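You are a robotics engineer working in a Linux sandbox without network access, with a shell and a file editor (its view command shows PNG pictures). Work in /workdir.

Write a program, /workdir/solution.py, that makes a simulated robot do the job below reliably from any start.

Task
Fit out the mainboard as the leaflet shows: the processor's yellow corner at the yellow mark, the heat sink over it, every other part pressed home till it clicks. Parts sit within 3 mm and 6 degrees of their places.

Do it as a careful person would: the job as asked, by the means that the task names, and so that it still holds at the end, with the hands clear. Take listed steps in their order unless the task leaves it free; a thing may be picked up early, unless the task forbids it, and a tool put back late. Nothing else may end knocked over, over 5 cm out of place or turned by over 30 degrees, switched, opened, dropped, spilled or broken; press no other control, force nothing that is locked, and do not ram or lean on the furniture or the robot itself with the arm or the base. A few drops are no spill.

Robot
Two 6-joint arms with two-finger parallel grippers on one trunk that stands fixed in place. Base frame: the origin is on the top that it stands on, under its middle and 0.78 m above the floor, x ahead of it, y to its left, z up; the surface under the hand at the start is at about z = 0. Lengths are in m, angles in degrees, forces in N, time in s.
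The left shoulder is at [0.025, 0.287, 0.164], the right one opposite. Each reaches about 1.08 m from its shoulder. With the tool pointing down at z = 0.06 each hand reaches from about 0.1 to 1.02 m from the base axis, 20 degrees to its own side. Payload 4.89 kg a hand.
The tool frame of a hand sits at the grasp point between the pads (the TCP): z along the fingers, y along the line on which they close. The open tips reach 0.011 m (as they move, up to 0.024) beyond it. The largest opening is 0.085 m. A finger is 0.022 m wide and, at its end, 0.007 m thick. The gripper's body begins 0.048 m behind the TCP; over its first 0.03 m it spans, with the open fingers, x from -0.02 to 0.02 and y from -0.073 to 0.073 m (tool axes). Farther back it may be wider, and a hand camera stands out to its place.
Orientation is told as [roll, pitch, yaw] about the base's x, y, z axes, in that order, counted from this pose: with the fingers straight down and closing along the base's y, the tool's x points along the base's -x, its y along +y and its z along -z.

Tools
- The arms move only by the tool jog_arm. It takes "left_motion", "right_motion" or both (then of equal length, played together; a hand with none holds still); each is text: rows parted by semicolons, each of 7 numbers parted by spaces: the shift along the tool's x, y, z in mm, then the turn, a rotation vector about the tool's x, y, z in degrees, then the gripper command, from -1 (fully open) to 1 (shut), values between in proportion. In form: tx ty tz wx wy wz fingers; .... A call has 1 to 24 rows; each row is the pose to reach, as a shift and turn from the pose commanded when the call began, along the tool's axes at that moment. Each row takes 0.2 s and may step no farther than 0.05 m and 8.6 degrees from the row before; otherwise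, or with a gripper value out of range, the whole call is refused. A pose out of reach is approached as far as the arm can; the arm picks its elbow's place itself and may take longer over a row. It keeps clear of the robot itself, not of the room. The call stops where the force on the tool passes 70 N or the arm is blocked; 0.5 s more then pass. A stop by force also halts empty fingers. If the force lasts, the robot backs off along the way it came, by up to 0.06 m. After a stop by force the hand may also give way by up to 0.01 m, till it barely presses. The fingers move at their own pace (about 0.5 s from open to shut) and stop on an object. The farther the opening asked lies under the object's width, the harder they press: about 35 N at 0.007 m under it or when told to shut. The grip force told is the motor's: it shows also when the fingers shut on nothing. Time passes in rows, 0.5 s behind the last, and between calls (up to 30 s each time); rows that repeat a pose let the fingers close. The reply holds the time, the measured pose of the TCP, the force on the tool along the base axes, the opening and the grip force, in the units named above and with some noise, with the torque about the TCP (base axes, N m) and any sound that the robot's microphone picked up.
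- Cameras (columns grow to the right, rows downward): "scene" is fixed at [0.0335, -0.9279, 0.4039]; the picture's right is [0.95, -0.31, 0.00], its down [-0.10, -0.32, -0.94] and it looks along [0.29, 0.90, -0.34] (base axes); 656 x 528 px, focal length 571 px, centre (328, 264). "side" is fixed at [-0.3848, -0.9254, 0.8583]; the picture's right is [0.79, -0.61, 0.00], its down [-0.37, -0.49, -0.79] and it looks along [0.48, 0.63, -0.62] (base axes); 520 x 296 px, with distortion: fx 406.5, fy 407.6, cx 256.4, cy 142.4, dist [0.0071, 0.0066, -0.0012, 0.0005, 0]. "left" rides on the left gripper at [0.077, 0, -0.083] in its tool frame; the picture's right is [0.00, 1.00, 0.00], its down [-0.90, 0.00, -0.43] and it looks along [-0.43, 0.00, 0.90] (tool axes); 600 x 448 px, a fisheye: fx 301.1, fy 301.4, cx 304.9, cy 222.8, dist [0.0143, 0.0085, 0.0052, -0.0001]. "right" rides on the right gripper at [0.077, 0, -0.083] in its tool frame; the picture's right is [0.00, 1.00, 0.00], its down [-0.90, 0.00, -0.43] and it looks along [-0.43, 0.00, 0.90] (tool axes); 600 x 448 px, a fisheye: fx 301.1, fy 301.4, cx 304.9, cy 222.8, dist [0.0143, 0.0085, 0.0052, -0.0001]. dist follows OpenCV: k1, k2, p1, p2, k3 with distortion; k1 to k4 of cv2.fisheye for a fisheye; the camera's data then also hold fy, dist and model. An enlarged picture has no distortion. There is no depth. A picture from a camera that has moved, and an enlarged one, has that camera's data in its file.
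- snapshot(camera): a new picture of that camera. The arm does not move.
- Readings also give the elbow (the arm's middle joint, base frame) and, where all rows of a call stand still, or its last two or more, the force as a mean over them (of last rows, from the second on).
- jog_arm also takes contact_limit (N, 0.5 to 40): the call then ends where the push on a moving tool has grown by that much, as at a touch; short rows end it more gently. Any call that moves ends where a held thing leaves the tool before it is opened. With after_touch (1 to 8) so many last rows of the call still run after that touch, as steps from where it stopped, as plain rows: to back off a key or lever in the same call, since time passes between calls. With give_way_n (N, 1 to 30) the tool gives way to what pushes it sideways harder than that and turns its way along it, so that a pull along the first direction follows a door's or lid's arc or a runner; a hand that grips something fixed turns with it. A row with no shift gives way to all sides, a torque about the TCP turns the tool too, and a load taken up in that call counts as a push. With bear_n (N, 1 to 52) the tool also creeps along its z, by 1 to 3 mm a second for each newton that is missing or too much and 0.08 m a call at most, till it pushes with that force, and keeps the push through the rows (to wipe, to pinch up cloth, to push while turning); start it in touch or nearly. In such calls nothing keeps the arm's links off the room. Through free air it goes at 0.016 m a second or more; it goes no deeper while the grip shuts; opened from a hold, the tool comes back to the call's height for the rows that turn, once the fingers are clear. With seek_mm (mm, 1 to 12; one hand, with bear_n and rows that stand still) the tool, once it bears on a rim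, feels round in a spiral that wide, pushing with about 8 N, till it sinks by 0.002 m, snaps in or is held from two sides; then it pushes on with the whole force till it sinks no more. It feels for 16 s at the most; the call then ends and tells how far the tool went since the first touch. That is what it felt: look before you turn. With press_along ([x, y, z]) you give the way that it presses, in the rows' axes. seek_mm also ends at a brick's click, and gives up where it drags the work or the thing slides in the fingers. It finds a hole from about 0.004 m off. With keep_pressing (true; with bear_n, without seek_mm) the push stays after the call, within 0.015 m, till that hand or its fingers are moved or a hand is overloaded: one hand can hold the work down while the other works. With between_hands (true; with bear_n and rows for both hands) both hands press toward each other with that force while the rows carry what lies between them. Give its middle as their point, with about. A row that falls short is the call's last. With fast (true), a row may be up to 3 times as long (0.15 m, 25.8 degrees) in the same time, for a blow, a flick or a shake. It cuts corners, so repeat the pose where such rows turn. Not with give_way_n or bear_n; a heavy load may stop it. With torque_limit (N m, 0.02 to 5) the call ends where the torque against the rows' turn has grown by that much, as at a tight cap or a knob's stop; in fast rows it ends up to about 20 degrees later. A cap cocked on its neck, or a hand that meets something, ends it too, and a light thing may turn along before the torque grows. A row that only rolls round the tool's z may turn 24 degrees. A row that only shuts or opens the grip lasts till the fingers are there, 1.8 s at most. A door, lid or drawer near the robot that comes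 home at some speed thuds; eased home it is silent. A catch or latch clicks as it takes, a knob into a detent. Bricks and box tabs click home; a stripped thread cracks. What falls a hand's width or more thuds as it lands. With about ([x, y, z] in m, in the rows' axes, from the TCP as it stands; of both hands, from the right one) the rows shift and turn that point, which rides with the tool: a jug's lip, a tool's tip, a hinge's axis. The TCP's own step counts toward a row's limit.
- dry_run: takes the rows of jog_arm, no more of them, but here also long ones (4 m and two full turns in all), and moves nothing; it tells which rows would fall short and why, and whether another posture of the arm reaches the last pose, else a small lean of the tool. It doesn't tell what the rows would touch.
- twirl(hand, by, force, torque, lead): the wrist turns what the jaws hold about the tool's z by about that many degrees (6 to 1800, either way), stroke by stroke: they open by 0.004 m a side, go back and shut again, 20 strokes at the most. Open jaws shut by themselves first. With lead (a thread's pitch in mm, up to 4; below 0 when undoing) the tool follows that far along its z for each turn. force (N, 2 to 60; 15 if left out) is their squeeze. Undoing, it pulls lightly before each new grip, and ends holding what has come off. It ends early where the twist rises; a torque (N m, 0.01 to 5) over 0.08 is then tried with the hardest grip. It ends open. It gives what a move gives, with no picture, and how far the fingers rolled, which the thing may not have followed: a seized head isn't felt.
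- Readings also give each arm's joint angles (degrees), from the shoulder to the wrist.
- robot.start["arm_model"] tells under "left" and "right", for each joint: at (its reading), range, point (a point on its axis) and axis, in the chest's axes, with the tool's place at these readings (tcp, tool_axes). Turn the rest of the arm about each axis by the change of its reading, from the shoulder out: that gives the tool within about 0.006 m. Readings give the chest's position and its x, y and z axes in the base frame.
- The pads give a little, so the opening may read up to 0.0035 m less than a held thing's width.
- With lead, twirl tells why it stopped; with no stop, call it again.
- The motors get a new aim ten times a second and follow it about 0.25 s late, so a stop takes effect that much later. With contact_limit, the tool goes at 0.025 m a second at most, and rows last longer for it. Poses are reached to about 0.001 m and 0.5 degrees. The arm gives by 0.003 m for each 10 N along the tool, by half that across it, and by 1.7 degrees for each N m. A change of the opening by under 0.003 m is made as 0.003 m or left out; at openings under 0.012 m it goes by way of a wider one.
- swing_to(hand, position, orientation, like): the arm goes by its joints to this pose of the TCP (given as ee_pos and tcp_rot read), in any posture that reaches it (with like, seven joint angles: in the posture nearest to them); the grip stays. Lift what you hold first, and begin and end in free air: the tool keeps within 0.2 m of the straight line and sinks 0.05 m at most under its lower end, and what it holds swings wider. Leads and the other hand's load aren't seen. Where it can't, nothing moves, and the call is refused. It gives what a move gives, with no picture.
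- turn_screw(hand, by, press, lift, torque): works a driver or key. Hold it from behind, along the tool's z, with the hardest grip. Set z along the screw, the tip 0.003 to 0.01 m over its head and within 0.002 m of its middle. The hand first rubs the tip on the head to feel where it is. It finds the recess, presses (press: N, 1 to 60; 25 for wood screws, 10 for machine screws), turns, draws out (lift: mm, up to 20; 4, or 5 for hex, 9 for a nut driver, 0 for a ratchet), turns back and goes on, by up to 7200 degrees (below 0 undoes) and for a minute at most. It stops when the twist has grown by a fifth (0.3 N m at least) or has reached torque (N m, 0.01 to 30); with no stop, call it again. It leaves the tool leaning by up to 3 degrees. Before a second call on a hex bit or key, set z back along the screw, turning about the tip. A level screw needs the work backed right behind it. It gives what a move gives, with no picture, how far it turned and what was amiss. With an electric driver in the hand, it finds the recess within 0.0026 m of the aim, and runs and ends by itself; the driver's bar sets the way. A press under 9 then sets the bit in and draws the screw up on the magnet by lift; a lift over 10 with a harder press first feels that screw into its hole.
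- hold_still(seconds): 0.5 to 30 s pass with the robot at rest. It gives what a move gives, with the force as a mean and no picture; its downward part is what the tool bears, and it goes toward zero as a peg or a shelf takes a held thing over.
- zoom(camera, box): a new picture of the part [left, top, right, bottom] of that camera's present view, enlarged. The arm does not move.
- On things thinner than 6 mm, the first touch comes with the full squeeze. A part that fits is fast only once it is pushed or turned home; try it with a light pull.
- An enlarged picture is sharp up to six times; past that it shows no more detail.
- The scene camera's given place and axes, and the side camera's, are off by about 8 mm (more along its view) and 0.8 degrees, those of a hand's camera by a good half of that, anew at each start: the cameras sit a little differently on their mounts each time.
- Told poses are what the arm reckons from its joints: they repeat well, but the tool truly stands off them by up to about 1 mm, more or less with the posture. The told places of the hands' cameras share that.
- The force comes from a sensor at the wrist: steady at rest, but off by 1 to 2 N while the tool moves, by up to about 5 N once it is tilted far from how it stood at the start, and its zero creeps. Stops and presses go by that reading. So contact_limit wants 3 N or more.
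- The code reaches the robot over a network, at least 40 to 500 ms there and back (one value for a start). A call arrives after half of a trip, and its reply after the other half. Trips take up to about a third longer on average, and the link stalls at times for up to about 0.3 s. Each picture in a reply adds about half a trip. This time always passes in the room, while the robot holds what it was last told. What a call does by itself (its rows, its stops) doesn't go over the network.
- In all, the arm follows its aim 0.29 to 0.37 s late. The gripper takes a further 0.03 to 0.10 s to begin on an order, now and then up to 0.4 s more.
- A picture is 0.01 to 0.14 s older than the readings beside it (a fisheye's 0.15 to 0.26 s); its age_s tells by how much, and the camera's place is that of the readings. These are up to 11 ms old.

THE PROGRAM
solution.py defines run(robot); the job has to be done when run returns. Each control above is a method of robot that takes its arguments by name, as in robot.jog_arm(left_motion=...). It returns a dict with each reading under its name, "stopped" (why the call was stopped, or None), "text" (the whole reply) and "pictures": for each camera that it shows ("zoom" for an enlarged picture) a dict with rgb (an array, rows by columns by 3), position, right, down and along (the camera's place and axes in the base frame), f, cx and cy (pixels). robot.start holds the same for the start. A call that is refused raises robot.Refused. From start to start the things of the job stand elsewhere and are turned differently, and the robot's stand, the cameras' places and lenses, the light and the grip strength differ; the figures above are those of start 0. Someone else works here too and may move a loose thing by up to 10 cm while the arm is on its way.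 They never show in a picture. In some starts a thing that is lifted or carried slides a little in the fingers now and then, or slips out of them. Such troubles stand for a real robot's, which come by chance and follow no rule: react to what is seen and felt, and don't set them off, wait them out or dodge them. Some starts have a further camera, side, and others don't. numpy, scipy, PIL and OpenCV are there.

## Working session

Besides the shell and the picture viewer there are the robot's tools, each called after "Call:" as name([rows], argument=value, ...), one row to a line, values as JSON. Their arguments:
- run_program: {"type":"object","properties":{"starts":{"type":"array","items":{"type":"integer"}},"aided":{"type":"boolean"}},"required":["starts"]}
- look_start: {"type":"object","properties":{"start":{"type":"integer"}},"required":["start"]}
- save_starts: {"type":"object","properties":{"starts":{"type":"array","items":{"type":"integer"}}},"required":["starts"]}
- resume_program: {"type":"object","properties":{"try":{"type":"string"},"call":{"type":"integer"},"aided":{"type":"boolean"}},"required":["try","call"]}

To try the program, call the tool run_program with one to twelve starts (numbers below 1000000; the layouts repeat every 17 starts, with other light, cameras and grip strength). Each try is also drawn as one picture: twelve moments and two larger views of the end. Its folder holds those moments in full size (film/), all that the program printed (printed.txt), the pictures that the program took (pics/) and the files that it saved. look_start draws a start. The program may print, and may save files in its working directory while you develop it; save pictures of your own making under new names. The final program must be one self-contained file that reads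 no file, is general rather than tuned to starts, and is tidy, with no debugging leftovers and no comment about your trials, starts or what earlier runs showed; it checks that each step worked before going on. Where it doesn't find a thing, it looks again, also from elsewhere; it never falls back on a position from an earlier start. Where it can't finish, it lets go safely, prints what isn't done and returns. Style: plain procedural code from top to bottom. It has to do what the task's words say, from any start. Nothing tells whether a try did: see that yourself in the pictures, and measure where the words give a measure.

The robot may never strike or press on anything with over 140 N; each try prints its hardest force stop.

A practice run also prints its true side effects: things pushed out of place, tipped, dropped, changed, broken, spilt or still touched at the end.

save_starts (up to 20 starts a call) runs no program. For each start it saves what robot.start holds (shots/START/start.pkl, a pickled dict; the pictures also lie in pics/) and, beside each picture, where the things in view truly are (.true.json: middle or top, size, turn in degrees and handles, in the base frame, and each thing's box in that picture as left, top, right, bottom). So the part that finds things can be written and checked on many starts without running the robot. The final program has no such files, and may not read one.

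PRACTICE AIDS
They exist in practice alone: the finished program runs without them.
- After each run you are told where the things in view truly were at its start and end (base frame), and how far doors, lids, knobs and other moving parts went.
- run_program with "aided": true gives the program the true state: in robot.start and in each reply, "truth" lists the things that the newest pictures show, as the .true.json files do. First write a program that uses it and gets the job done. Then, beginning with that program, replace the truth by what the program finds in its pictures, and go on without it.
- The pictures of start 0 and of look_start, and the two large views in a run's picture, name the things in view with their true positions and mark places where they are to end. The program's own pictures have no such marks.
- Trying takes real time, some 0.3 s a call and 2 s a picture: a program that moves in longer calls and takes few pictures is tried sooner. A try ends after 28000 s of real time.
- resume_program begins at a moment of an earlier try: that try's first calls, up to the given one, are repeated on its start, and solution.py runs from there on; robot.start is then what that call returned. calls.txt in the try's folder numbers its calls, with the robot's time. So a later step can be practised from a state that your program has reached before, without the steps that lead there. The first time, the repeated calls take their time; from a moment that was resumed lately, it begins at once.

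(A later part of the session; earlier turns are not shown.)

Call:
run_program(starts=[138,139,140,141,142,143,144,145,146,147])

```text
start 138: the program ran to its end; ended at 1525 s after 1107 calls; force stops 0; side effects: none; picture: runs/044_start138/film.png
truly, at the start (base frame, m): processor middle [0.28, -0.222, 0.017], turned -90.0 degrees; round heat sink middle [0.485, -0.245, 0.018], turned -90.0 degrees; chipset heat sink middle [0.28, -0.35, 0.017], turned -90.0 degrees; regulator heat sink middle [0.341, -0.176, 0.012], turned -65.0 degrees; regulator heat sink middle [0.423, -0.326, 0.011], turned -163.0 degrees; coin cell middle [0.28, -0.28, 0.017], turned -90.0 degrees; beeper middle [0.528, -0.127, 0.007], turned 13.0 degrees; red memory stick middle [0.198, 0.268, 0.026], turned -78.0 degrees; red memory stick middle [0.204, 0.242, 0.026], turned -78.0 degrees; red memory stick middle [0.21, 0.215, 0.026], turned -78.0 degrees; red memory stick middle [0.215, 0.189, 0.026], turned -78.0 degrees; push pin middle [0.335, -0.428, 0.007], turned 121.0 degrees; push pin middle [0.43, -0.277, 0.007], turned 177.0 degrees; push pin middle [0.577, -0.356, 0.007], turned 169.0 degrees; push pin middle [0.241, -0.137, 0.017], turned 0.0 degrees; processor fan middle [0.642, -0.23, 0.008], turned 23.0 degrees
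truly, at the end (base frame, m): processor middle [0.395, 0.0, 0.019], turned -90.0 degrees; round heat sink middle [0.396, 0.0, 0.039], turned -90.0 degrees; chipset heat sink middle [0.28, -0.08, 0.023], turned -90.0 degrees; regulator heat sink middle [0.46, 0.026, 0.026], turned -90.0 degrees; regulator heat sink middle [0.46, -0.026, 0.026], turned -90.0 degrees; coin cell middle [0.266, -0.026, 0.019], turned -87.0 degrees; beeper middle [0.304, -0.046, 0.022], turned 22.0 degrees; red memory stick middle [0.39, -0.088, 0.032], turned -90.0 degrees; red memory stick middle [0.39, -0.066, 0.032], turned -90.0 degrees; red memory stick middle [0.39, 0.066, 0.032], turned -90.0 degrees; red memory stick middle [0.39, 0.088, 0.032], turned -90.0 degrees; push pin middle [0.355, 0.04, 0.032], turned 120.0 degrees; push pin middle [0.435, -0.04, 0.032], turned -84.0 degrees; push pin middle [0.435, 0.04, 0.032], turned 42.0 degrees; push pin middle [0.355, -0.04, 0.032], turned 130.0 degrees; processor fan middle [0.396, 0.0, 0.059], turned 90.0 degrees
All parts are fitted.

start 139: the program ran to its end; ended at 1675 s after 1110 calls; force stops 0; side effects: none; picture: runs/044_start139/film.png
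truly, at the start (base frame, m): processor middle [0.28, -0.272, 0.017], turned -90.0 degrees; round heat sink middle [0.504, -0.301, 0.018], turned -54.0 degrees; chipset heat sink middle [0.127, -0.291, 0.009], turned 59.0 degrees; regulator heat sink middle [0.324, -0.223, 0.007], turned -1.0 degrees; regulator heat sink middle [0.331, -0.38, 0.02], turned -90.0 degrees; coin cell middle [0.28, -0.33, 0.017], turned -90.0 degrees; beeper middle [0.167, -0.374, 0.007], turned 23.0 degrees; red memory stick middle [0.233, 0.239, 0.026], turned -78.0 degrees; red memory stick middle [0.238, 0.213, 0.026], turned -78.0 degrees; red memory stick middle [0.244, 0.186, 0.026], turned -78.0 degrees; red memory stick middle [0.249, 0.16, 0.026], turned -78.0 degrees; push pin middle [0.212, -0.287, 0.007], turned 150.0 degrees; push pin middle [0.521, -0.409, 0.007], turned 104.0 degrees; push pin middle [0.446, -0.415, 0.007], turned 47.0 degrees; push pin middle [0.334, -0.275, 0.015], turned 115.0 degrees; processor fan middle [0.396, -0.514, 0.008], turned -127.0 degrees
truly, at the end (base frame, m): processor middle [0.395, -0.05, 0.019], turned -90.0 degrees; round heat sink middle [0.396, -0.051, 0.039], turned -90.0 degrees; chipset heat sink middle [0.28, -0.13, 0.023], turned 90.0 degrees; regulator heat sink middle [0.46, -0.024, 0.026], turned -90.0 degrees; regulator heat sink middle [0.46, -0.076, 0.026], turned -90.0 degrees; coin cell middle [0.266, -0.076, 0.019], turned -84.0 degrees; beeper middle [0.304, -0.096, 0.022], turned -161.0 degrees; red memory stick middle [0.39, -0.138, 0.032], turned -90.0 degrees; red memory stick middle [0.39, 0.038, 0.032], turned -90.0 degrees; red memory stick middle [0.39, 0.015, 0.032], turned -90.0 degrees; red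 memory stick middle [0.39, -0.116, 0.032], turned -90.0 degrees; push pin middle [0.355, -0.09, 0.032], turned 64.0 degrees; push pin middle [0.435, -0.091, 0.032], turned 145.0 degrees; push pin middle [0.355, -0.01, 0.032], turned 106.0 degrees; push pin middle [0.435, -0.01, 0.032], turned 60.0 degrees; processor fan middle [0.396, -0.051, 0.059], turned -90.0 degrees
All parts are fitted.

start 140: the program ran to its end; ended at 1528 s after 1078 calls; force stops 0; side effects: none; picture: runs/044_start140/film.png
truly, at the start (base frame, m): processor middle [0.28, -0.222, 0.017], turned -90.0 degrees; round heat sink middle [0.471, -0.227, 0.018], turned -90.0 degrees; chipset heat sink middle [0.117, -0.258, 0.009], turned 144.0 degrees; regulator heat sink middle [0.185, -0.105, 0.007], turned -10.0 degrees; regulator heat sink middle [0.331, -0.33, 0.02], turned -90.0 degrees; coin cell middle [0.28, -0.28, 0.017], turned -90.0 degrees; beeper middle [0.465, -0.396, 0.007], turned 173.0 degrees; red memory stick middle [0.32, 0.285, 0.026], turned -88.0 degrees; red memory stick middle [0.321, 0.258, 0.026], turned -88.0 degrees; red memory stick middle [0.322, 0.231, 0.026], turned -88.0 degrees; red memory stick middle [0.323, 0.204, 0.026], turned -88.0 degrees; push pin middle [0.099, -0.061, 0.007], turned -3.0 degrees; push pin middle [0.574, -0.401, 0.007], turned -108.0 degrees; push pin middle [0.534, -0.315, 0.007], turned 145.0 degrees; push pin middle [0.513, -0.366, 0.007], turned -27.0 degrees; processor fan middle [0.33, -0.436, 0.008], turned -84.0 degrees
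truly, at the end (base frame, m): processor middle [0.396, -0.001, 0.019], turned -90.0 degrees; round heat sink middle [0.395, 0.0, 0.039], turned -90.0 degrees; chipset heat sink middle [0.28, -0.08, 0.023], turned 90.0 degrees; regulator heat sink middle [0.46, -0.026, 0.026], turned -90.0 degrees; regulator heat sink middle [0.46, 0.026, 0.026], turned -90.0 degrees; coin cell middle [0.266, -0.026, 0.019], turned -3.0 degrees; beeper middle [0.304, -0.046, 0.022], turned -28.0 degrees; red memory stick middle [0.39, -0.066, 0.032], turned -90.0 degrees; red memory stick middle [0.39, 0.088, 0.032], turned -90.0 degrees; red memory stick middle [0.39, -0.088, 0.032], turned -90.0 degrees; red memory stick middle [0.39, 0.065, 0.032], turned -90.0 degrees; push pin middle [0.355, 0.04, 0.032], turned -44.0 degrees; push pin middle [0.435, -0.04, 0.032], turned -40.0 degrees; push pin middle [0.435, 0.04, 0.032], turned 74.0 degrees; push pin middle [0.355, -0.04, 0.032], turned -72.0 degrees; processor fan middle [0.395, 0.0, 0.059], turned 0.0 degrees
All parts are fitted.

start 141: the program ran to its end; ended at 1691 s after 1052 calls; force stops 0; side effects: none; picture: runs/044_start141/film.png
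truly, at the start (base frame, m): processor middle [0.273, -0.312, 0.017], turned -90.0 degrees; round heat sink middle [0.49, -0.336, 0.018], turned -83.0 degrees; chipset heat sink middle [0.152, -0.533, 0.009], turned 150.0 degrees; regulator heat sink middle [0.324, -0.34, 0.02], turned -90.0 degrees; regulator heat sink middle [0.334, -0.404, 0.015], turned 6.0 degrees; coin cell middle [0.273, -0.37, 0.017], turned -90.0 degrees; beeper middle [0.188, -0.352, 0.007], turned -169.0 degrees; red memory stick middle [0.249, 0.164, 0.026], turned -98.0 degrees; red memory stick middle [0.246, 0.137, 0.026], turned -98.0 degrees; red memory stick middle [0.242, 0.11, 0.026], turned -98.0 degrees; red memory stick middle [0.238, 0.084, 0.026], turned -98.0 degrees; push pin middle [0.146, -0.113, 0.007], turned 68.0 degrees; push pin middle [0.258, -0.533, 0.007], turned 146.0 degrees; push pin middle [0.51, -0.478, 0.007], turned 57.0 degrees; push pin middle [0.462, -0.544, 0.007], turned 130.0 degrees; processor fan middle [0.585, -0.441, 0.008], turned -160.0 degrees
truly, at the end (base frame, m): processor middle [0.396, -0.1, 0.019], turned -90.0 degrees; round heat sink middle [0.396, -0.099, 0.039], turned -90.0 degrees; chipset heat sink middle [0.28, -0.18, 0.023], turned -90.0 degrees; regulator heat sink middle [0.46, -0.074, 0.026], turned -90.0 degrees; regulator heat sink middle [0.46, -0.126, 0.026], turned 90.0 degrees; coin cell middle [0.266, -0.126, 0.019], turned -4.0 degrees; beeper middle [0.304, -0.146, 0.022], turned 63.0 degrees; red memory stick middle [0.39, -0.034, 0.032], turned -90.0 degrees; red memory stick middle [0.39, -0.012, 0.032], turned -90.0 degrees; red memory stick middle [0.39, -0.188, 0.032], turned -90.0 degrees; red memory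 stick middle [0.39, -0.166, 0.032], turned -90.0 degrees; push pin middle [0.435, -0.14, 0.032], turned 44.0 degrees; push pin middle [0.355, -0.06, 0.032], turned 5.0 degrees; push pin middle [0.355, -0.14, 0.032], turned 29.0 degrees; push pin middle [0.435, -0.06, 0.032], turned 148.0 degrees; processor fan middle [0.396, -0.099, 0.059], turned -90.0 degrees
All parts are fitted.

start 142: the program ran to its end; ended at 2323 s after 1284 calls; force stops 0; side effects: none; picture: runs/044_start142/film.png
truly, at the start (base frame, m): processor middle [0.243, -0.289, 0.017], turned -88.0 degrees; round heat sink middle [0.55, -0.248, 0.018], turned -80.0 degrees; chipset heat sink middle [0.2, -0.405, 0.013], turned -180.0 degrees; regulator heat sink middle [0.292, -0.273, 0.015], turned -89.0 degrees; regulator heat sink middle [0.37, -0.438, 0.015], turned 54.0 degrees; coin cell middle [0.245, -0.347, 0.017], turned -88.0 degrees; beeper middle [0.199, -0.207, 0.007], turned -114.0 degrees; red memory stick middle [0.26, 0.251, 0.026], turned -87.0 degrees; red memory stick middle [0.261, 0.224, 0.026], turned -87.0 degrees; red memory stick middle [0.262, 0.197, 0.026], turned -87.0 degrees; red memory stick middle [0.263, 0.17, 0.026], turned -87.0 degrees; push pin middle [0.175, -0.292, 0.007], turned 121.0 degrees; push pin middle [0.107, -0.091, 0.007], turned -170.0 degrees; push pin middle [0.388, -0.219, 0.007], turned 148.0 degrees; push pin middle [0.483, -0.52, 0.007], turned 119.0 degrees; processor fan middle [0.427, -0.299, 0.008], turned 60.0 degrees
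truly, at the end (base frame, m): processor middle [0.345, -0.05, 0.019], turned -90.0 degrees; round heat sink middle [0.346, -0.051, 0.039], turned -90.0 degrees; chipset heat sink middle [0.23, -0.13, 0.023], turned -90.0 degrees; regulator heat sink middle [0.41, -0.024, 0.026], turned 90.0 degrees; regulator heat sink middle [0.41, -0.076, 0.026], turned 90.0 degrees; coin cell middle [0.216, -0.076, 0.019], turned 5.0 degrees; beeper middle [0.254, -0.096, 0.022], turned 135.0 degrees; red memory stick middle [0.34, -0.138, 0.032], turned -90.0 degrees; red memory stick middle [0.34, 0.038, 0.032], turned -90.0 degrees; red memory stick middle [0.34, -0.116, 0.032], turned -90.0 degrees; red memory stick middle [0.34, 0.016, 0.032], turned -90.0 degrees; push pin middle [0.305, -0.01, 0.032], turned 152.0 degrees; push pin middle [0.385, -0.09, 0.032], turned 42.0 degrees; push pin middle [0.385, -0.01, 0.032], turned 62.0 degrees; push pin middle [0.305, -0.09, 0.032], turned 132.0 degrees; processor fan middle [0.346, -0.051, 0.059], turned 90.0 degrees
All parts are fitted.

start 143: the program ran to its end; ended at 2115 s after 1157 calls; force stops 0; side effects: none; picture: runs/044_start143/film.png
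truly, at the start (base frame, m): processor middle [0.261, -0.225, 0.017], turned -92.0 degrees; round heat sink middle [0.479, -0.264, 0.018], turned -97.0 degrees; chipset heat sink middle [0.284, -0.338, 0.017], turned -149.0 degrees; regulator heat sink middle [0.311, -0.255, 0.02], turned -92.0 degrees; regulator heat sink middle [0.392, -0.327, 0.012], turned -82.0 degrees; coin cell middle [0.259, -0.283, 0.017], turned -92.0 degrees; beeper middle [0.475, -0.4, 0.007], turned -85.0 degrees; red memory stick middle [0.328, 0.293, 0.026], turned -98.0 degrees; red memory stick middle [0.324, 0.266, 0.026], turned -98.0 degrees; red memory stick middle [0.32, 0.239, 0.026], turned -98.0 degrees; red memory stick middle [0.316, 0.213, 0.026], turned -98.0 degrees; push pin middle [0.261, -0.402, 0.009], turned -93.0 degrees; push pin middle [0.439, -0.176, 0.007], turned 2.0 degrees; push pin middle [0.217, -0.436, 0.007], turned -62.0 degrees; push pin middle [0.162, -0.077, 0.007], turned -57.0 degrees; processor fan middle [0.603, -0.313, 0.008], turned 117.0 degrees
truly, at the end (base frame, m): processor middle [0.395, 0.0, 0.019], turned -90.0 degrees; round heat sink middle [0.395, 0.0, 0.039], turned -90.0 degrees; chipset heat sink middle [0.28, -0.08, 0.023], turned -90.0 degrees; regulator heat sink middle [0.46, 0.026, 0.026], turned -90.0 degrees; regulator heat sink middle [0.46, -0.026, 0.026], turned 90.0 degrees; coin cell middle [0.266, -0.026, 0.019], turned -94.0 degrees; beeper middle [0.304, -0.046, 0.022], turned 6.0 degrees; red memory stick middle [0.39, -0.066, 0.032], turned -90.0 degrees; red memory stick middle [0.39, 0.088, 0.032], turned -90.0 degrees; red memory stick middle [0.39, -0.088, 0.032], turned -90.0 degrees; red memory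 stick middle [0.39, 0.065, 0.032], turned -90.0 degrees; push pin middle [0.435, 0.04, 0.032], turned 26.0 degrees; push pin middle [0.355, -0.04, 0.032], turned -46.0 degrees; push pin middle [0.355, 0.04, 0.032], turned -23.0 degrees; push pin middle [0.435, -0.04, 0.032], turned -34.0 degrees; processor fan middle [0.395, 0.0, 0.059], turned -180.0 degrees
All parts are fitted.

start 144: the program ran to its end; ended at 1618 s after 1221 calls; force stops 0; side effects: none; picture: runs/044_start144/film.png
truly, at the start (base frame, m): processor middle [0.23, -0.222, 0.017], turned -90.0 degrees; round heat sink middle [0.431, -0.238, 0.018], turned -92.0 degrees; chipset heat sink middle [0.211, -0.394, 0.016], turned -73.0 degrees; regulator heat sink middle [0.298, -0.207, 0.015], turned -151.0 degrees; regulator heat sink middle [0.323, -0.344, 0.015], turned -7.0 degrees; coin cell middle [0.23, -0.28, 0.017], turned -90.0 degrees; beeper middle [0.234, -0.153, 0.007], turned 114.0 degrees; red memory stick middle [0.224, 0.287, 0.026], turned -115.0 degrees; red memory stick middle [0.213, 0.262, 0.026], turned -115.0 degrees; red memory stick middle [0.201, 0.238, 0.026], turned -115.0 degrees; red memory stick middle [0.19, 0.213, 0.026], turned -115.0 degrees; push pin middle [0.039, -0.207, 0.007], turned -52.0 degrees; push pin middle [0.325, -0.459, 0.007], turned 166.0 degrees; push pin middle [0.407, -0.457, 0.007], turned -143.0 degrees; push pin middle [0.481, -0.367, 0.007], turned 100.0 degrees; processor fan middle [0.548, -0.356, 0.008], turned -172.0 degrees
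truly, at the end (base frame, m): processor middle [0.346, 0.0, 0.019], turned -90.0 degrees; round heat sink middle [0.346, 0.001, 0.039], turned -90.0 degrees; chipset heat sink middle [0.23, -0.08, 0.023], turned 90.0 degrees; regulator heat sink middle [0.41, 0.026, 0.026], turned -90.0 degrees; regulator heat sink middle [0.41, -0.026, 0.026], turned -90.0 degrees; coin cell middle [0.216, -0.026, 0.019], turned -82.0 degrees; beeper middle [0.254, -0.046, 0.022], turned -155.0 degrees; red memory stick middle [0.34, 0.066, 0.032], turned -90.0 degrees; red memory stick middle [0.34, 0.088, 0.032], turned -90.0 degrees; red memory stick middle [0.34, -0.065, 0.032], turned -90.0 degrees; red memory stick middle [0.34, -0.088, 0.032], turned -90.0 degrees; push pin middle [0.305, -0.04, 0.032], turned -41.0 degrees; push pin middle [0.385, -0.04, 0.033], turned -29.0 degrees; push pin middle [0.385, 0.04, 0.032], turned -87.0 degrees; push pin middle [0.305, 0.04, 0.032], turned 43.0 degrees; processor fan middle [0.346, 0.001, 0.059], turned -90.0 degrees
All parts are fitted.

start 145: the program ran to its end; ended at 2020 s after 1190 calls; force stops 0; side effects: none; picture: runs/044_start145/film.png
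truly, at the start (base frame, m): processor middle [0.281, -0.243, 0.017], turned -87.0 degrees; round heat sink middle [0.485, -0.232, 0.018], turned -1.0 degrees; chipset heat sink middle [0.297, -0.359, 0.017], turned 173.0 degrees; regulator heat sink middle [0.376, -0.148, 0.013], turned 177.0 degrees; regulator heat sink middle [0.38, -0.255, 0.02], turned 0.0 degrees; coin cell middle [0.284, -0.301, 0.017], turned -87.0 degrees; beeper middle [0.471, -0.347, 0.007], turned 146.0 degrees; red memory stick middle [0.231, 0.252, 0.026], turned -83.0 degrees; red memory stick middle [0.234, 0.226, 0.026], turned -83.0 degrees; red memory stick middle [0.237, 0.199, 0.026], turned -83.0 degrees; red memory stick middle [0.241, 0.172, 0.026], turned -83.0 degrees; push pin middle [0.577, -0.405, 0.007], turned 132.0 degrees; push pin middle [0.189, -0.116, 0.007], turned -61.0 degrees; push pin middle [0.254, -0.203, 0.01], turned 94.0 degrees; push pin middle [0.123, -0.258, 0.007], turned 146.0 degrees; processor fan middle [0.699, -0.243, 0.008], turned 107.0 degrees
truly, at the end (base frame, m): processor middle [0.395, 0.0, 0.019], turned -90.0 degrees; round heat sink middle [0.395, 0.001, 0.039], turned 90.0 degrees; chipset heat sink middle [0.28, -0.08, 0.023], turned -90.0 degrees; regulator heat sink middle [0.46, -0.026, 0.026], turned 90.0 degrees; regulator heat sink middle [0.46, 0.026, 0.026], turned 90.0 degrees; coin cell middle [0.266, -0.026, 0.019], turned 1.0 degrees; beeper middle [0.304, -0.046, 0.022], turned 106.0 degrees; red memory stick middle [0.39, -0.065, 0.032], turned -90.0 degrees; red memory stick middle [0.39, 0.088, 0.032], turned -90.0 degrees; red memory stick middle [0.39, 0.067, 0.032], turned -90.0 degrees; red memory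 stick middle [0.39, -0.088, 0.032], turned -90.0 degrees; push pin middle [0.355, -0.04, 0.032], turned 90.0 degrees; push pin middle [0.435, -0.04, 0.032], turned -13.0 degrees; push pin middle [0.435, 0.04, 0.032], turned 101.0 degrees; push pin middle [0.355, 0.04, 0.032], turned 133.0 degrees; processor fan middle [0.395, 0.001, 0.059], turned -180.0 degrees
All parts are fitted.

start 146: the program ran to its end; ended at 1627 s after 1103 calls; force stops 0; side effects: none; picture: runs/044_start146/film.png
truly, at the start (base frame, m): processor middle [0.272, -0.211, 0.017], turned -90.0 degrees; round heat sink middle [0.478, -0.197, 0.018], turned -93.0 degrees; chipset heat sink middle [0.248, -0.363, 0.017], turned 73.0 degrees; regulator heat sink middle [0.323, -0.238, 0.02], turned -90.0 degrees; regulator heat sink middle [0.247, -0.445, 0.007], turned -99.0 degrees; coin cell middle [0.272, -0.269, 0.017], turned -90.0 degrees; beeper middle [0.33, -0.197, 0.015], turned -159.0 degrees; red memory stick middle [0.257, 0.256, 0.026], turned -90.0 degrees; red memory stick middle [0.256, 0.229, 0.026], turned -90.0 degrees; red memory stick middle [0.256, 0.202, 0.026], turned -90.0 degrees; red memory stick middle [0.256, 0.175, 0.026], turned -90.0 degrees; push pin middle [0.52, -0.071, 0.007], turned -109.0 degrees; push pin middle [0.104, -0.125, 0.007], turned 149.0 degrees; push pin middle [0.509, -0.021, 0.007], turned 170.0 degrees; push pin middle [0.579, -0.365, 0.007], turned -64.0 degrees; processor fan middle [0.471, -0.333, 0.008], turned -44.0 degrees
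truly, at the end (base frame, m): processor middle [0.395, 0.0, 0.019], turned -90.0 degrees; round heat sink middle [0.395, 0.0, 0.039], turned -90.0 degrees; chipset heat sink middle [0.28, -0.08, 0.023], turned 90.0 degrees; regulator heat sink middle [0.46, -0.026, 0.026], turned -90.0 degrees; regulator heat sink middle [0.46, 0.026, 0.026], turned -90.0 degrees; coin cell middle [0.266, -0.026, 0.019], turned -87.0 degrees; beeper middle [0.304, -0.046, 0.022], turned -12.0 degrees; red memory stick middle [0.39, -0.088, 0.032], turned -90.0 degrees; red memory stick middle [0.39, 0.088, 0.032], turned -90.0 degrees; red memory stick middle [0.39, 0.065, 0.032], turned -90.0 degrees; red memory stick middle [0.39, -0.066, 0.032], turned -90.0 degrees; push pin middle [0.435, 0.04, 0.032], turned 66.0 degrees; push pin middle [0.434, -0.04, 0.032], turned -164.0 degrees; push pin middle [0.355, -0.04, 0.032], turned -168.0 degrees; push pin middle [0.355, 0.04, 0.032], turned -34.0 degrees; processor fan middle [0.395, 0.0, 0.059], turned 0.0 degrees
All parts are fitted.

start 147: the program ran to its end; ended at 1376 s after 1014 calls; force stops 0; side effects: none; picture: runs/044_start147/film.png
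truly, at the start (base frame, m): processor middle [0.28, -0.245, 0.017], turned -106.0 degrees; round heat sink middle [0.485, -0.243, 0.018], turned -109.0 degrees; chipset heat sink middle [0.269, -0.392, 0.017], turned -75.0 degrees; regulator heat sink middle [0.321, -0.286, 0.02], turned -106.0 degrees; regulator heat sink middle [0.335, -0.456, 0.011], turned 129.0 degrees; coin cell middle [0.264, -0.301, 0.017], turned -106.0 degrees; beeper middle [0.402, -0.196, 0.007], turned -122.0 degrees; red memory stick middle [0.31, 0.286, 0.026], turned -90.0 degrees; red memory stick middle [0.31, 0.259, 0.026], turned -90.0 degrees; red memory stick middle [0.31, 0.232, 0.026], turned -90.0 degrees; red memory stick middle [0.311, 0.206, 0.026], turned -90.0 degrees; push pin middle [0.193, -0.128, 0.007], turned 139.0 degrees; push pin middle [0.67, -0.239, 0.007], turned 76.0 degrees; push pin middle [0.494, -0.395, 0.007], turned -10.0 degrees; push pin middle [0.316, -0.332, 0.015], turned -91.0 degrees; processor fan middle [0.471, -0.475, 0.008], turned -101.0 degrees
truly, at the end (base frame, m): processor middle [0.395, 0.0, 0.019], turned -90.0 degrees; round heat sink middle [0.395, 0.0, 0.039], turned -90.0 degrees; chipset heat sink middle [0.28, -0.08, 0.023], turned -90.0 degrees; regulator heat sink middle [0.46, 0.026, 0.026], turned -90.0 degrees; regulator heat sink middle [0.46, -0.026, 0.026], turned -90.0 degrees; coin cell middle [0.266, -0.026, 0.019], turned -95.0 degrees; beeper middle [0.304, -0.046, 0.022], turned 107.0 degrees; red memory stick middle [0.39, -0.065, 0.032], turned -90.0 degrees; red memory stick middle [0.39, -0.088, 0.032], turned -90.0 degrees; red memory stick middle [0.39, 0.065, 0.032], turned -90.0 degrees; red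 memory stick middle [0.39, 0.088, 0.032], turned -90.0 degrees; push pin middle [0.435, -0.04, 0.032], turned 47.0 degrees; push pin middle [0.435, 0.04, 0.032], turned 126.0 degrees; push pin middle [0.355, 0.04, 0.032], turned 163.0 degrees; push pin middle [0.355, -0.04, 0.032], turned -64.0 degrees; processor fan middle [0.395, 0.0, 0.059], turned 0.0 degrees
All parts are fitted.
```

View /workdir/runs/044_start138/film.png

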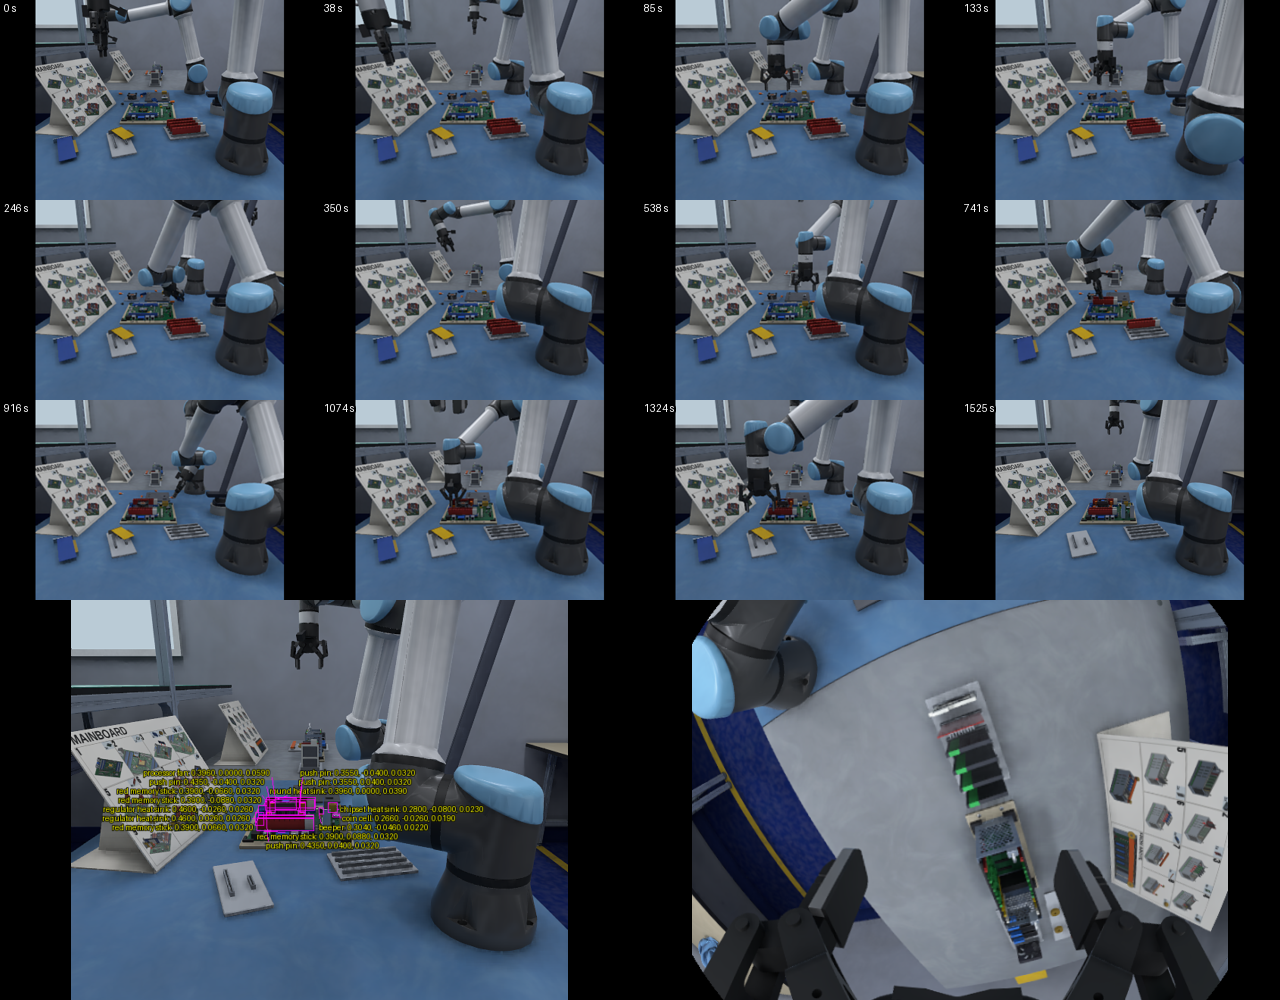

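```bash
cd /workdir && cp solution.py bak/final_044.py && ls runs/044_start138 runs/044_start138/film && ls runs/044_start138/pics | tail -8 && tail -20 runs/044_start138/calls.txt | cut -c1-200
```

```text
runs/044_start138:
calls.txt
film
film.png
pics
printed.txt
solution.py

runs/044_start138/film:
00_0s.png
01_38s.png
02_85s.png
03_133s.png
04_246s.png
05_350s.png
06_538s.png
07_741s.png
08_916s.png
09_1074s.png
10_1324s.png
11_1525s.png
981_zoom.json
981_zoom.png
992_zoom.json
992_zoom.png
995_zoom.json
995_zoom.png
998_zoom.json
998_zoom.png
1088 1500.7 s zoom
1089 1500.9 s dry_run
1090 1504.0 s jog_arm
1091 1504.0 s zoom
1092 1504.4 s dry_run
1093 1506.7 s jog_arm
1094 1508.3 s jog_arm
1095 1509.6 s jog_arm
1096 1511.3 s jog_arm
1097 1512.7 s jog_arm
1098 1514.2 s jog_arm
1099 1515.1 s jog_arm
1100 1515.2 s dry_run
1101 1516.8 s jog_arm
1102 1516.9 s zoom
1103 1517.1 s dry_run
1104 1520.2 s jog_arm
1105 1520.2 s zoom
1106 1520.6 s dry_run
1107 1524.5 s jog_arm
```

```bash
cd /workdir && sed -n 1800,2230p solution.py
```

```text
        starts = in_sight_lines(kind_name, max(tried, key=lambda entry: entry[0])[1], views)
        tried += [try_pose(name, start, views, outlines, False, False) for start in starts]
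    score, things[name]["pose"] = max(tried, key=lambda entry: entry[0])
    if score < least:
        del things[name]
        things.update({name: before} if before else {})
    return score >= least


def mark_changes(view, first):
    """Lets what looks in this picture as it did in an earlier one from the same place count as bare mat."""
    pixels = level_grid((0, 0), view["rgb"].shape[1::-1], 0, 1)[..., :2]
    before = sample(first["rgb"], project(first, on_level(view, pixels, 12)))
    change = hue_space(cv2.GaussianBlur(view["rgb"], (0, 0), 1.2)) - hue_space(cv2.GaussianBlur(before, (0, 0), 1.2))
    changed = np.linalg.norm(change - np.median(change, axis=(0, 1)), axis=2) > 0.12
    changed = cv2.morphologyEx(changed.astype(np.uint8), cv2.MORPH_OPEN, np.ones((3, 3)))
    changed = cv2.morphologyEx(changed, cv2.MORPH_CLOSE, np.ones((7, 7)))
    for name in handled - dropped:
        changed |= silhouette(view, things[name]["pose"], KINDS[NAMES[name]]["shape"]["corners"])
    tints_of(view)[(changed == 0) & (tints_of(view) > 0)] = TINTS.index("mat")


def changes_since(firsts):
    """Takes these pictures again, to look at what has changed."""
    views = []
    for first in sorted(firsts, key=lambda view: view["hand"] != now["hand"]):
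        for view in look_from(first["hand"], first["tool"], first["subject"]):
            mark_changes(view, first)
            views.append(view)
    return views


def bench_area():
    """The corners of the part of the bench that belongs to this job."""
    y = things["board"]["pose"][1, 3] if "board" in things else 0
    return np.array([-20, y - 560]), np.array([790, y + 590])


COUNTS = {kind_name: max(1, [step[0] for step in JOB].count(kind_name)) for kind_name in LOOKS}
NAMES = {kind_name + f" {n + 1}" * (count > 1): kind_name for kind_name, count in COUNTS.items() for n in range(count)}


# ---------------------------------------------------------------- handling one part

clicked = set()  # the names of the parts that have been heard to click home
put_back = []  # the names of the parts that have been put back because their stand seemed to hang on them
overlooked = {}  # by name: where a part wasn't made out just before its grip; found there again, it is there
# How a part may slide in the fingers, and how a card may sag from a pinch of its bracket.
SLIDES = ([(down, 0, swing) for down in (0, 3, 6, 9, 12, 15) for swing in (0, 7, -7, 15, -15)]
          + [(down, aside, swing) for down in (0, 3, 6) for aside in (2.5, -2.5) for swing in (0, 7, -7)]
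          + [(down, 0, swing) for down in (0, 3) for swing in (23, -23, 31, -31)])
SAGS = [(sag, twist) for sag in np.arange(0, 10, 1.5) for twist in (0, 2, -2)]


def widest_opening(tool, width, around, spares=(14, 10, 7, 4.5)):
    """How far the fingers can open round a part without coming nearer to other things than need be."""
    rooms = [gap(carried(tool, finger_solids(width, min(WIDEST, width + spare))), around, 2.5) for spare in spares]
    return min(WIDEST, width + next(spare for spare, room in zip(spares, rooms) if room > rooms[-1] - 0.1))


def back_off(hand, distance=45.0):
    return slide(hand, aim_of(hand) @ shift(z=-distance), 15)


def rise(hand, height, **options):
    return slide(hand, shift(z=height) @ aim_of(hand), 8, **options)


def height_over(hand, pose):
    return (tool_of(hand) - pose)[2, 3]


def close_up(hand, name):
    return zoom(hand, ball(middle_of(name), 1.15 * KINDS[things[name]["kind"]]["radius"] + 4))


def force_on(hand):
    return np.array(call("hold_still", seconds=0.5)[hand + "_wrist_force"])


def stand_comes_along(hand, name):
    """Whether the stand from which a part has just been lifted hangs on it. A light load alone is no sure sign."""
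    stands = [stand for stand in FIXTURES[1:] if stand in things and gap(solids_of(name), solids_of(stand), 2) < 2]
    if not stands or "stands" not in HANDLING[NAMES[name]]:
        return False
    load = (now["unladen"] - force_on(hand))[2]
    in_doubt = load > 1.4 and put_back.count(name) < 2
    return load > 3 or in_doubt and not see_fixture(hand, stands[0], things[name]["pose"][:3, 3])


def grip(name, hand, grasp):
    """Shuts the fingers on a part. Gives what went wrong, or None."""
    tool = things[name]["pose"] @ grasp["pose"]
    opening_asked[hand] = widest_opening(tool, grasp["width"], standing_about([name]))
    trouble = travel(hand, tool @ shift(z=-45), [tool])
    if trouble:
        return trouble
    view, now["unladen"] = close_up(hand, name), force_on(hand)
    pose, score = fit_thing(name, [view], (0.7, 0.7, 0.4, 0.5, 0.5, 1), shift(*middle_of(name)),
                            round_about(things[name]["pose"]), 1 if in_hand(name) else 0.65)
    seen = score > 0.22 and filled(NAMES[name], pose, [outline_view(view, name)]) > 0.55 - 0.5 * max(0.0, score - 0.4)
    if not (seen or in_hand(name) or np.linalg.norm(overlooked.get(name, np.inf) - middle_of(name)) < 3):
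        overlooked[name] = middle_of(name)
        return "not where it was"
    things[name]["pose"] = pose
    tool, sink = pose @ grasp["pose"], grasp.get("sink", 0)
    if slide(hand, shift(z=-sink) @ tool, 15, contact_limit=7):
        if to_step(inverse(tool) @ tool_of(hand))[2] < -2.5:
            back_off(hand)
            return "something in the way"
        rise(hand, 0.7 - sink / 2)
    set_fingers(hand, grasp["width"] - 12 if grasp["width"] > 30 else 0)
    if not -3 < opening_of(hand) - grasp["width"] < 2 or opening_of(hand) < 0.6:
        if opening_of(hand) < 0.6:
            back_off(hand, 5)
        set_fingers(hand, widest_opening(tool, max(grasp["width"], opening_of(hand)), standing_about([name])))
        back_off(hand)
        dropped.update([] if is_upright(name) else [name])
        return "missed"
    off = to_step(inverse(tool_of(hand)) @ tool)
    held[hand] = name, from_step(off * [1, 0, 1, 0, 1, 0]) @ inverse(grasp["pose"])
    things[name]["pose"] = tool_of(hand) @ held[hand][1]
    view = with_covers(close_up(hand, name), name)
    grip_width[hand] = opening_of(hand)
    grip_edges[hand] = edges_on(KINDS[NAMES[name]]["shape"], things[name]["pose"], view)
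    handled.add(name)
    return None


def take(name, hand, grasp):
    """Picks a part up, or takes it over from the other hand. Gives what went wrong, or None."""
    trouble, tool = grip(name, hand, grasp), aim_of(hand)
    if trouble:
        return trouble
    if held[OTHER[hand]]:
        let_go(OTHER[hand])
        park(OTHER[hand], ASIDE)
    trouble = rise(hand, 25, contact_limit=8)
    if still_holds(hand) and trouble and height_over(hand, tool) < 6:
        jog(hand, [tool])
        let_go(hand)
        return "sits fast"
    if still_holds(hand) and stand_comes_along(hand, name):
        slide(hand, tool, 5, contact_limit=7)
        let_go(hand)
        put_back.append(name)
        return "its stand comes along"
    return trouble if still_holds(hand) else "slipped out"


def still_holds(hand):
    """Tells whether the part is in the fingers. If it has slipped out, it is taken to lie below them."""
    if held[hand] and opening_of(hand) < max(0.5 * grip_width[hand], grip_width[hand] - 7):
        name = held[hand][0]
        things[name]["pose"], held[hand] = tool_of(hand) @ held[hand][1], None
        things[name]["pose"][2, 3] -= middle_of(name)[2] - 12
        things[name]["doubtful"] = True
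        dropped.add(name)
    return held[hand] is not None


def see_in_hand(hand, from_aside=False):
    """Brings what is known of the held part's place in the fingers up to date, for it may have slid.

    The edges that it showed when it was gripped tell how far, or else its shape as the other hand sees it from aside.
    Tells whether it was made out.
    """
    name, tool, from_aside = held[hand][0], tool_of(hand), from_aside and not held[OTHER[hand]]
    shape, pads = KINDS[NAMES[name]]["shape"], tool @ shift(z=15)
    before = things[name]["pose"] = tool @ held[hand][1]
    views = look_round(OTHER[hand], outline_of(name), name) if from_aside else []
    views = [with_covers(view, name) for view in [close_up(hand, name), *views]]
    if from_aside:
        park(OTHER[hand], ASIDE)
        now["hand"] = hand
    starts = [shift(z=-down) @ pads @ shift(aside) @ turn(EY, swing) @ inverse(pads) @ before
              for down, aside, swing in SLIDES]
    slid, _ = best_fit(shape if views[1:] else grip_edges[hand], starts, views, (1, 0.2, 1.2, 0.7, 3, 0.7), pads, 0.8)
    if views[1:]:
        hinge = frame(pads[:3, 3], before[:3, 0], before[:3, 2])
        starts = [hinge @ turn(EX, sag) @ turn(EZ, twist) @ inverse(hinge) @ pose
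                  for pose in (slid, before) for sag, twist in SAGS]
        slid, _ = best_fit(shape, starts, views, (1, 0.5, 1.2, 2, 3, 2), pads, 0.95, (3, 2, 1.2, 0.7, 0.5))
    pose, score = fit_edges(shape, slid, views, (0.5, 0.15, 0.7, 0.5, 2, 0.5), axes=pads)
    things[name]["pose"] = pose
    held[hand] = name, inverse(tool) @ pose
    return score > 0.3


def see_fixture(hand, fixture, spot):
    """Brings the fixture's pose up to date, as the hand sees it from where it is. Tells whether it is there."""
    view = zoom(hand, ball(spot, 75))
    pose, score = fit_thing(fixture, [view], (0.7, 0.7, 0.4, 0.1, 0.1, 0.2), shift(*spot), reaches=(1.5, 1.0, 0.7, 0.5))
    if score > 0.25:
        things[fixture]["pose"] = pose
    return score > 0.25


def press(hand, force, **options):
    """Pushes straight down. The arm would spring outward under the load, so the tool is drawn in meanwhile."""
    inward = unit((apply(MIRROR[hand], SHOULDER) - aim_of(hand)[:3, 3]) * [1, 1, 0]) * (0 if options else 0.05 * force)
    jog(hand, [shift(*share * inward) @ aim_of(hand) for share in (0.2, 0.6, 1, 1, 1)], bear_n=force,
        press_along=[float(n) for n in -tool_of(hand)[2, :3]], **options)


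def press_home(hand, travel_left):
    """Presses ever harder, till it clicks or the tool has sunk farther than the part can. Tells whether it clicked."""
    clicks, start = now["clicks"], aim_of(hand)
    for force in (33, 42, 50):
        press(hand, force)
        if now["clicks"] > clicks or -height_over(hand, start) > travel_left + 1.5:
            break
        jog(hand, [shift(*(start - aim_of(hand))[:2, 3]) @ aim_of(hand)])
    return now["clicks"] > clicks


def let_go(hand):
    name, tool = held[hand][0], tool_of(hand)
    things[name]["pose"] = tool @ held[hand][1]
    held[hand] = None
    dropped.discard(name)
    set_fingers(hand, widest_opening(tool, opening_of(hand), standing_about([name]), (10, 7, 4.5)))
    back_off(hand)


def hover(hand, fixture, place, from_aside, followed=False):
    """Brings the held part over its place on a fixture or the bench, and looks. Gives what went wrong, or None."""
    name = held[hand][0]
    above = shift(z=HANDLING[NAMES[name]]["entry"] + 16)
    trouble = travel(hand, above @ placed_on(fixture, place)[0] @ inverse(held[hand][1]))
    if not still_holds(hand) or trouble:
        return trouble or "slipped out"
    is_there = not fixture or see_fixture(hand, fixture, placed_on(fixture, place)[0, :3, 3])
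    if not (is_there or fixture == "board" or followed):
        if not (follow(fixture) and still_holds(hand)):
            return "its place is gone"
        return hover(hand, fixture, place, from_aside, True)
    see_in_hand(hand, from_aside)
    tool = placed_on(fixture, place)[0] @ inverse(held[hand][1])
    lowest, around = shift(z=HANDLING[NAMES[name]].get("short", 0.7)) @ tool, standing_about()
    fingers = carried(lowest, finger_solids(grip_width[hand], grip_width[hand]))
    if gap(fingers, around) < -1.5 or arm_room(hand, lowest, around) < -4:
        return "has slid in the fingers"
    return travel(hand, above @ tool) if np.abs(to_step(inverse(above @ tool) @ tool_of(hand))).max() > 5 else None


def put(hand, fixture, place, home=False, wary=False):
    """Sets the held part down at its place on a fixture or on the bench; with home, presses it till it clicks.

    With wary, and always for a card, the other hand first looks at how it is held. Gives what went wrong, or None.
    """
    trouble = hover(hand, fixture, place, bool(fixture) and (wary or "card" in held[hand][0]))
    if not still_holds(hand) or trouble:
        return trouble or "slipped out"
    name, seat, clicks = held[hand][0], placed_on(fixture, place)[0], now["clicks"]
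    handling, tool = HANDLING[NAMES[name]], seat @ inverse(held[hand][1])
    short, entered = handling.get("short", 1.0), max(handling["entry"] - 1, handling.get("short", 1.0))
    trouble = slide(hand, shift(z=handling["entry"] + 4) @ tool, 6, contact_limit=7)
    if trouble or "blocked" in (slide(hand, shift(z=-4 if fixture else -8) @ tool, 3, contact_limit=5) or ""):
        rise(hand, 10)
        return "something in the way"
    if not still_holds(hand):
        return "slipped out"
    if fixture and height_over(hand, tool) > short:
        press(hand, 9)
        if height_over(hand, tool) > entered:
            press(hand, 10, seek_mm=3)
    if fixture and now["clicks"] <= clicks and not -2.6 < height_over(hand, tool) < entered:
        rise(hand, 20)
        return "doesn't go in"
    if home and now["clicks"] <= clicks and "short" not in handling and not press_home(hand, height_over(hand, tool)):
        may_turn = handling["turns"] is SPINS and still_holds(hand)
        if may_turn and not (see_in_hand(hand) and in_seat(name, (NAMES[name], fixture, place))):
            rise(hand, 20)
            return "has turned in the fingers"
    if not still_holds(hand):
        return "slipped out"
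    let_go(hand)
    if home and now["clicks"] > clicks:
        clicked.add(name)
    return None


def set_down(hand):
    """Puts the held part on a stand or on the bench, wherever that can be done as it is held."""
    name = held[hand][0]
    for fixture, places in [free_stands(name)] * (not riders) + [lying_places(name)]:
        poses, drawbacks = placed_on(fixture, places), np.zeros(len(places))
        for attempt in range(3):
            if not still_holds(hand):
                return
            grasp = dict(pose=inverse(held[hand][1]), width=grip_width[hand], way=None)
            number = cheapest_reach(hand, grasp, shift(z=0.7) @ poses, lean_costs(poses, grasp, 72, 1.5) + drawbacks,
                                    all_round(hand), joints_of(hand)[5], {})[1]
            if number is not None:
                put(hand, fixture, places[number], wary=attempt > 0)
                drawbacks[number] = np.inf
    if still_holds(hand):
        slide(hand, shift(z=-tool_of(hand)[2, 3]) @ aim_of(hand), contact_limit=5)
        let_go(hand)


def carry(name, plan, fixture, places, home=False):
    """Moves a part as planned; if that fails, it is set down elsewhere. Gives what went wrong, or None."""
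    hand, grasp, spin, number = plan
    things[name]["pose"] = things[name]["pose"] @ spin
    trouble = take(name, hand, grasp)
    for wary in (False, True):
        if still_holds(hand) and trouble != "has turned in the fingers":
            trouble = put(hand, fixture, places[number], home, wary)
    if still_holds(hand):
        set_down(hand)
    return trouble


def hand_over(name):
    """Stands up a part that lies flat: one hand holds it out by its edges, the other takes it to its stand.

    Tells whether a way to do that was found.
    """
    plan = plan_hand_over(name)
    if plan is None:
        return False
    giver, grasp, meeting, offers = plan
    if take(name, giver, grasp) is None and travel(giver, meeting @ grasp["pose"]) is None and still_holds(giver):
        see_in_hand(giver)
        now["hand"] = OTHER[giver]
        for offer in offers[:4]:
            if held[giver]:
                take(name, OTHER[giver], offer)
    for hand in HANDS:
        if still_holds(hand):
            set_down(hand)
    return True


def wriggle_free(hand, name, other):
    """Pulls this hand's card away from the other hand's, twisting it to and fro. Tells whether it came free."""
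    start, way = tool_of(hand), unit((middle_of(name) - middle_of(other)) * [1, 1, 0])
    joint = inverse(start) @ shift(*(middle_of(name) + middle_of(other)) / 2)
    for _ in range(20):
        rows = [aim_of(hand) @ joint @ turn(EZ, 10 * np.sin(n * np.pi / 4)) @ inverse(joint) for n in range(17)]
        jog(hand, rows, bear_n=44, press_along=[float(n) for n in way @ tool_of(hand)[:3, :3]])
        if not (still_holds(hand) and still_holds(OTHER[hand])):
            return False
        if way @ (tool_of(hand) - start)[:3, 3] > 65:
            return True
    return False


def pull_apart(name, other):
    """Parts two cards that touch: one hand holds out the first; if the other comes along, the other hand pulls it off.

    Tells whether a way to do that was found.
    """
    plan = plan_parting(name, other)
    if plan is None:
        return False
    hand, grasp, meeting, offer = plan
    lay, trouble = things[other]["pose"], take(name, hand, grasp)
    riders[other] = inverse(things[name]["pose"] @ grasp["pose"]) @ lay
    if not trouble and travel(hand, meeting @ grasp["pose"]) is None and still_holds(hand):
        things[name]["pose"], things[other]["pose"] = tool_of(hand) @ held[hand][1], tool_of(hand) @ riders[other]
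        if grip(other, OTHER[hand], offer) is None and wriggle_free(OTHER[hand], other, name):
            riders.clear()
        elif held[hand] and held[OTHER[hand]]:
            let_go(OTHER[hand])
    for side in (OTHER[hand], hand):
        if still_holds(side):
            set_down(side)
    if riders.pop(other, None) is not None:
        things[other]["pose"] = lay
    return True


def hover_tips(name, spots, costs, pinched=False):
    """Brings the finger tips of a hand over one of these poses at a part, shut or ready to pinch its edge.

    Gives the hand and the number of the spot, or None and None.
    """
    for hand in (now["hand"], OTHER[now["hand"]]):
        around = all_round(hand, [name])
        number = cheapest_reach(hand, TIPS, shift(z=1) @ spots, costs, around, joints_of(hand)[5], {})[1]
        if number is not None:
            tool = spots[number] @ TIPS["pose"]
            opening_asked[hand] = widest_opening(tool, 3, standing_about([name]), (22, 14, 8)) if pinched else 0
            if travel(hand, tool @ shift(z=-25)) is None:
                return hand, number
    return None, None


def push_in(name, seat):
    """Presses a part that is in its seat home with the finger tips; a card is pinched upright by its edge for that.

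    Tells whether it clicked.
    """
    form, pinched = KINDS[things[name]["kind"]], "card" in name
    top = form["top"] - 2.8 if pinched else form["middle"][2] + form["size"][2] / 2 - 0.1
    spots = shift(z=(things[name]["pose"] - seat)[2, 3] + top) @ seat @ np.array(QUARTERS[1::2] if pinched else SPINS)
    hand, number = hover_tips(name, spots, np.zeros(len(spots)), pinched)
    if hand is None:
        return False
    tool, clicks, opening = spots[number] @ TIPS["pose"], now["clicks"], opening_asked[hand]
    slide(hand, tool if pinched else shift(z=-3) @ tool, 5, contact_limit=5)
    set_fingers(hand, 0)
    if now["clicks"] <= clicks and opening_of(hand) < 4.5:
        press_home(hand, HANDLING[things[name]["kind"]]["entry"])
    set_fingers(hand, opening / 2)
    back_off(hand)
    return now["clicks"] > clicks


def nudge(name, least_gain):
    """Pushes a part that the fingers can't get round toward free room, with their tips, if it gains that much room.

    Tells whether it went easily.
    """
    pushes = plan_pushes(name, least_gain)
    if not pushes:
        return False
    costs, spots, loads, steps = (np.array(column) for column in zip(*pushes))
    hand, number = hover_tips(name, spots, costs)
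    if hand is None:
        return False
    tool, load, step = spots[number] @ TIPS["pose"], float(loads[number]), steps[number]
    pushed.append((spots[number][:3, 3], unit(step[:3, 3])))
    stuck = slide(hand, tool @ shift(z=load / 2), 6, contact_limit=4) and not load
    if load:
        jog(hand, [aim_of(hand)] * 3 + line(aim_of(hand), step @ aim_of(hand), 2), bear_n=load)
    elif not stuck:
        at_rest = force_on(hand)
```

```bash
cd /workdir && cat grid.py && fs=""; for s in 138 139 140 141 142 143 144 145 146 147; do f=$(ls runs/044_start$s/pics/*zoom.png | awk -F/ '{split($NF,a,"_"); print a[1], $0}' | sort -n | tail -2 | cut -d' ' -f2); fs="$fs $f"; done; echo $fs; python3 grid.py v/end044.png 5 380 $fs
```

```text
import cv2,numpy as np,sys
# usage: grid.py out cols size [flip] files...
out,cols,size=sys.argv[1],int(sys.argv[2]),int(sys.argv[3]); fs=sys.argv[4:]; flip=False
if fs[0]=='flip': flip=True; fs=fs[1:]
ims=[]
for f in fs:
    im=cv2.imread(f)
    if flip: im=np.ascontiguousarray(im[::-1,::-1])
    s=size/max(im.shape[:2]); im=cv2.resize(im,None,fx=s,fy=s,interpolation=cv2.INTER_AREA if s<1 else cv2.INTER_CUBIC)
    cv2.putText(im,f.split('/')[-1][:-4],(3,14),0,0.5,(0,255,255),1)
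    ims.append(im)
H=max(i.shape[0] for i in ims); W=max(i.shape[1] for i in ims)
ims=[np.pad(i,((0,H-i.shape[0]),(0,W-i.shape[1]),(0,0))) for i in ims]
while len(ims)%cols: ims.append(np.zeros_like(ims[0]))
cv2.imwrite(out,np.vstack([np.hstack(ims[i:i+cols]) for i in range(0,len(ims),cols)]))
runs/044_start138/pics/1163_zoom.png runs/044_start138/pics/1166_zoom.png runs/044_start139/pics/1169_zoom.png runs/044_start139/pics/1172_zoom.png runs/044_start140/pics/1135_zoom.png runs/044_start140/pics/1139_zoom.png runs/044_start141/pics/1111_zoom.png runs/044_start141/pics/1114_zoom.png runs/044_start142/pics/1348_zoom.png runs/044_start142/pics/1351_zoom.png runs/044_start143/pics/1219_zoom.png runs/044_start143/pics/1222_zoom.png runs/044_start144/pics/1279_zoom.png runs/044_start144/pics/1282_zoom.png runs/044_start145/pics/1252_zoom.png runs/044_start145/pics/1255_zoom.png runs/044_start146/pics/1161_zoom.png runs/044_start146/pics/1164_zoom.png runs/044_start147/pics/1069_zoom.png runs/044_start147/pics/1072_zoom.png
```

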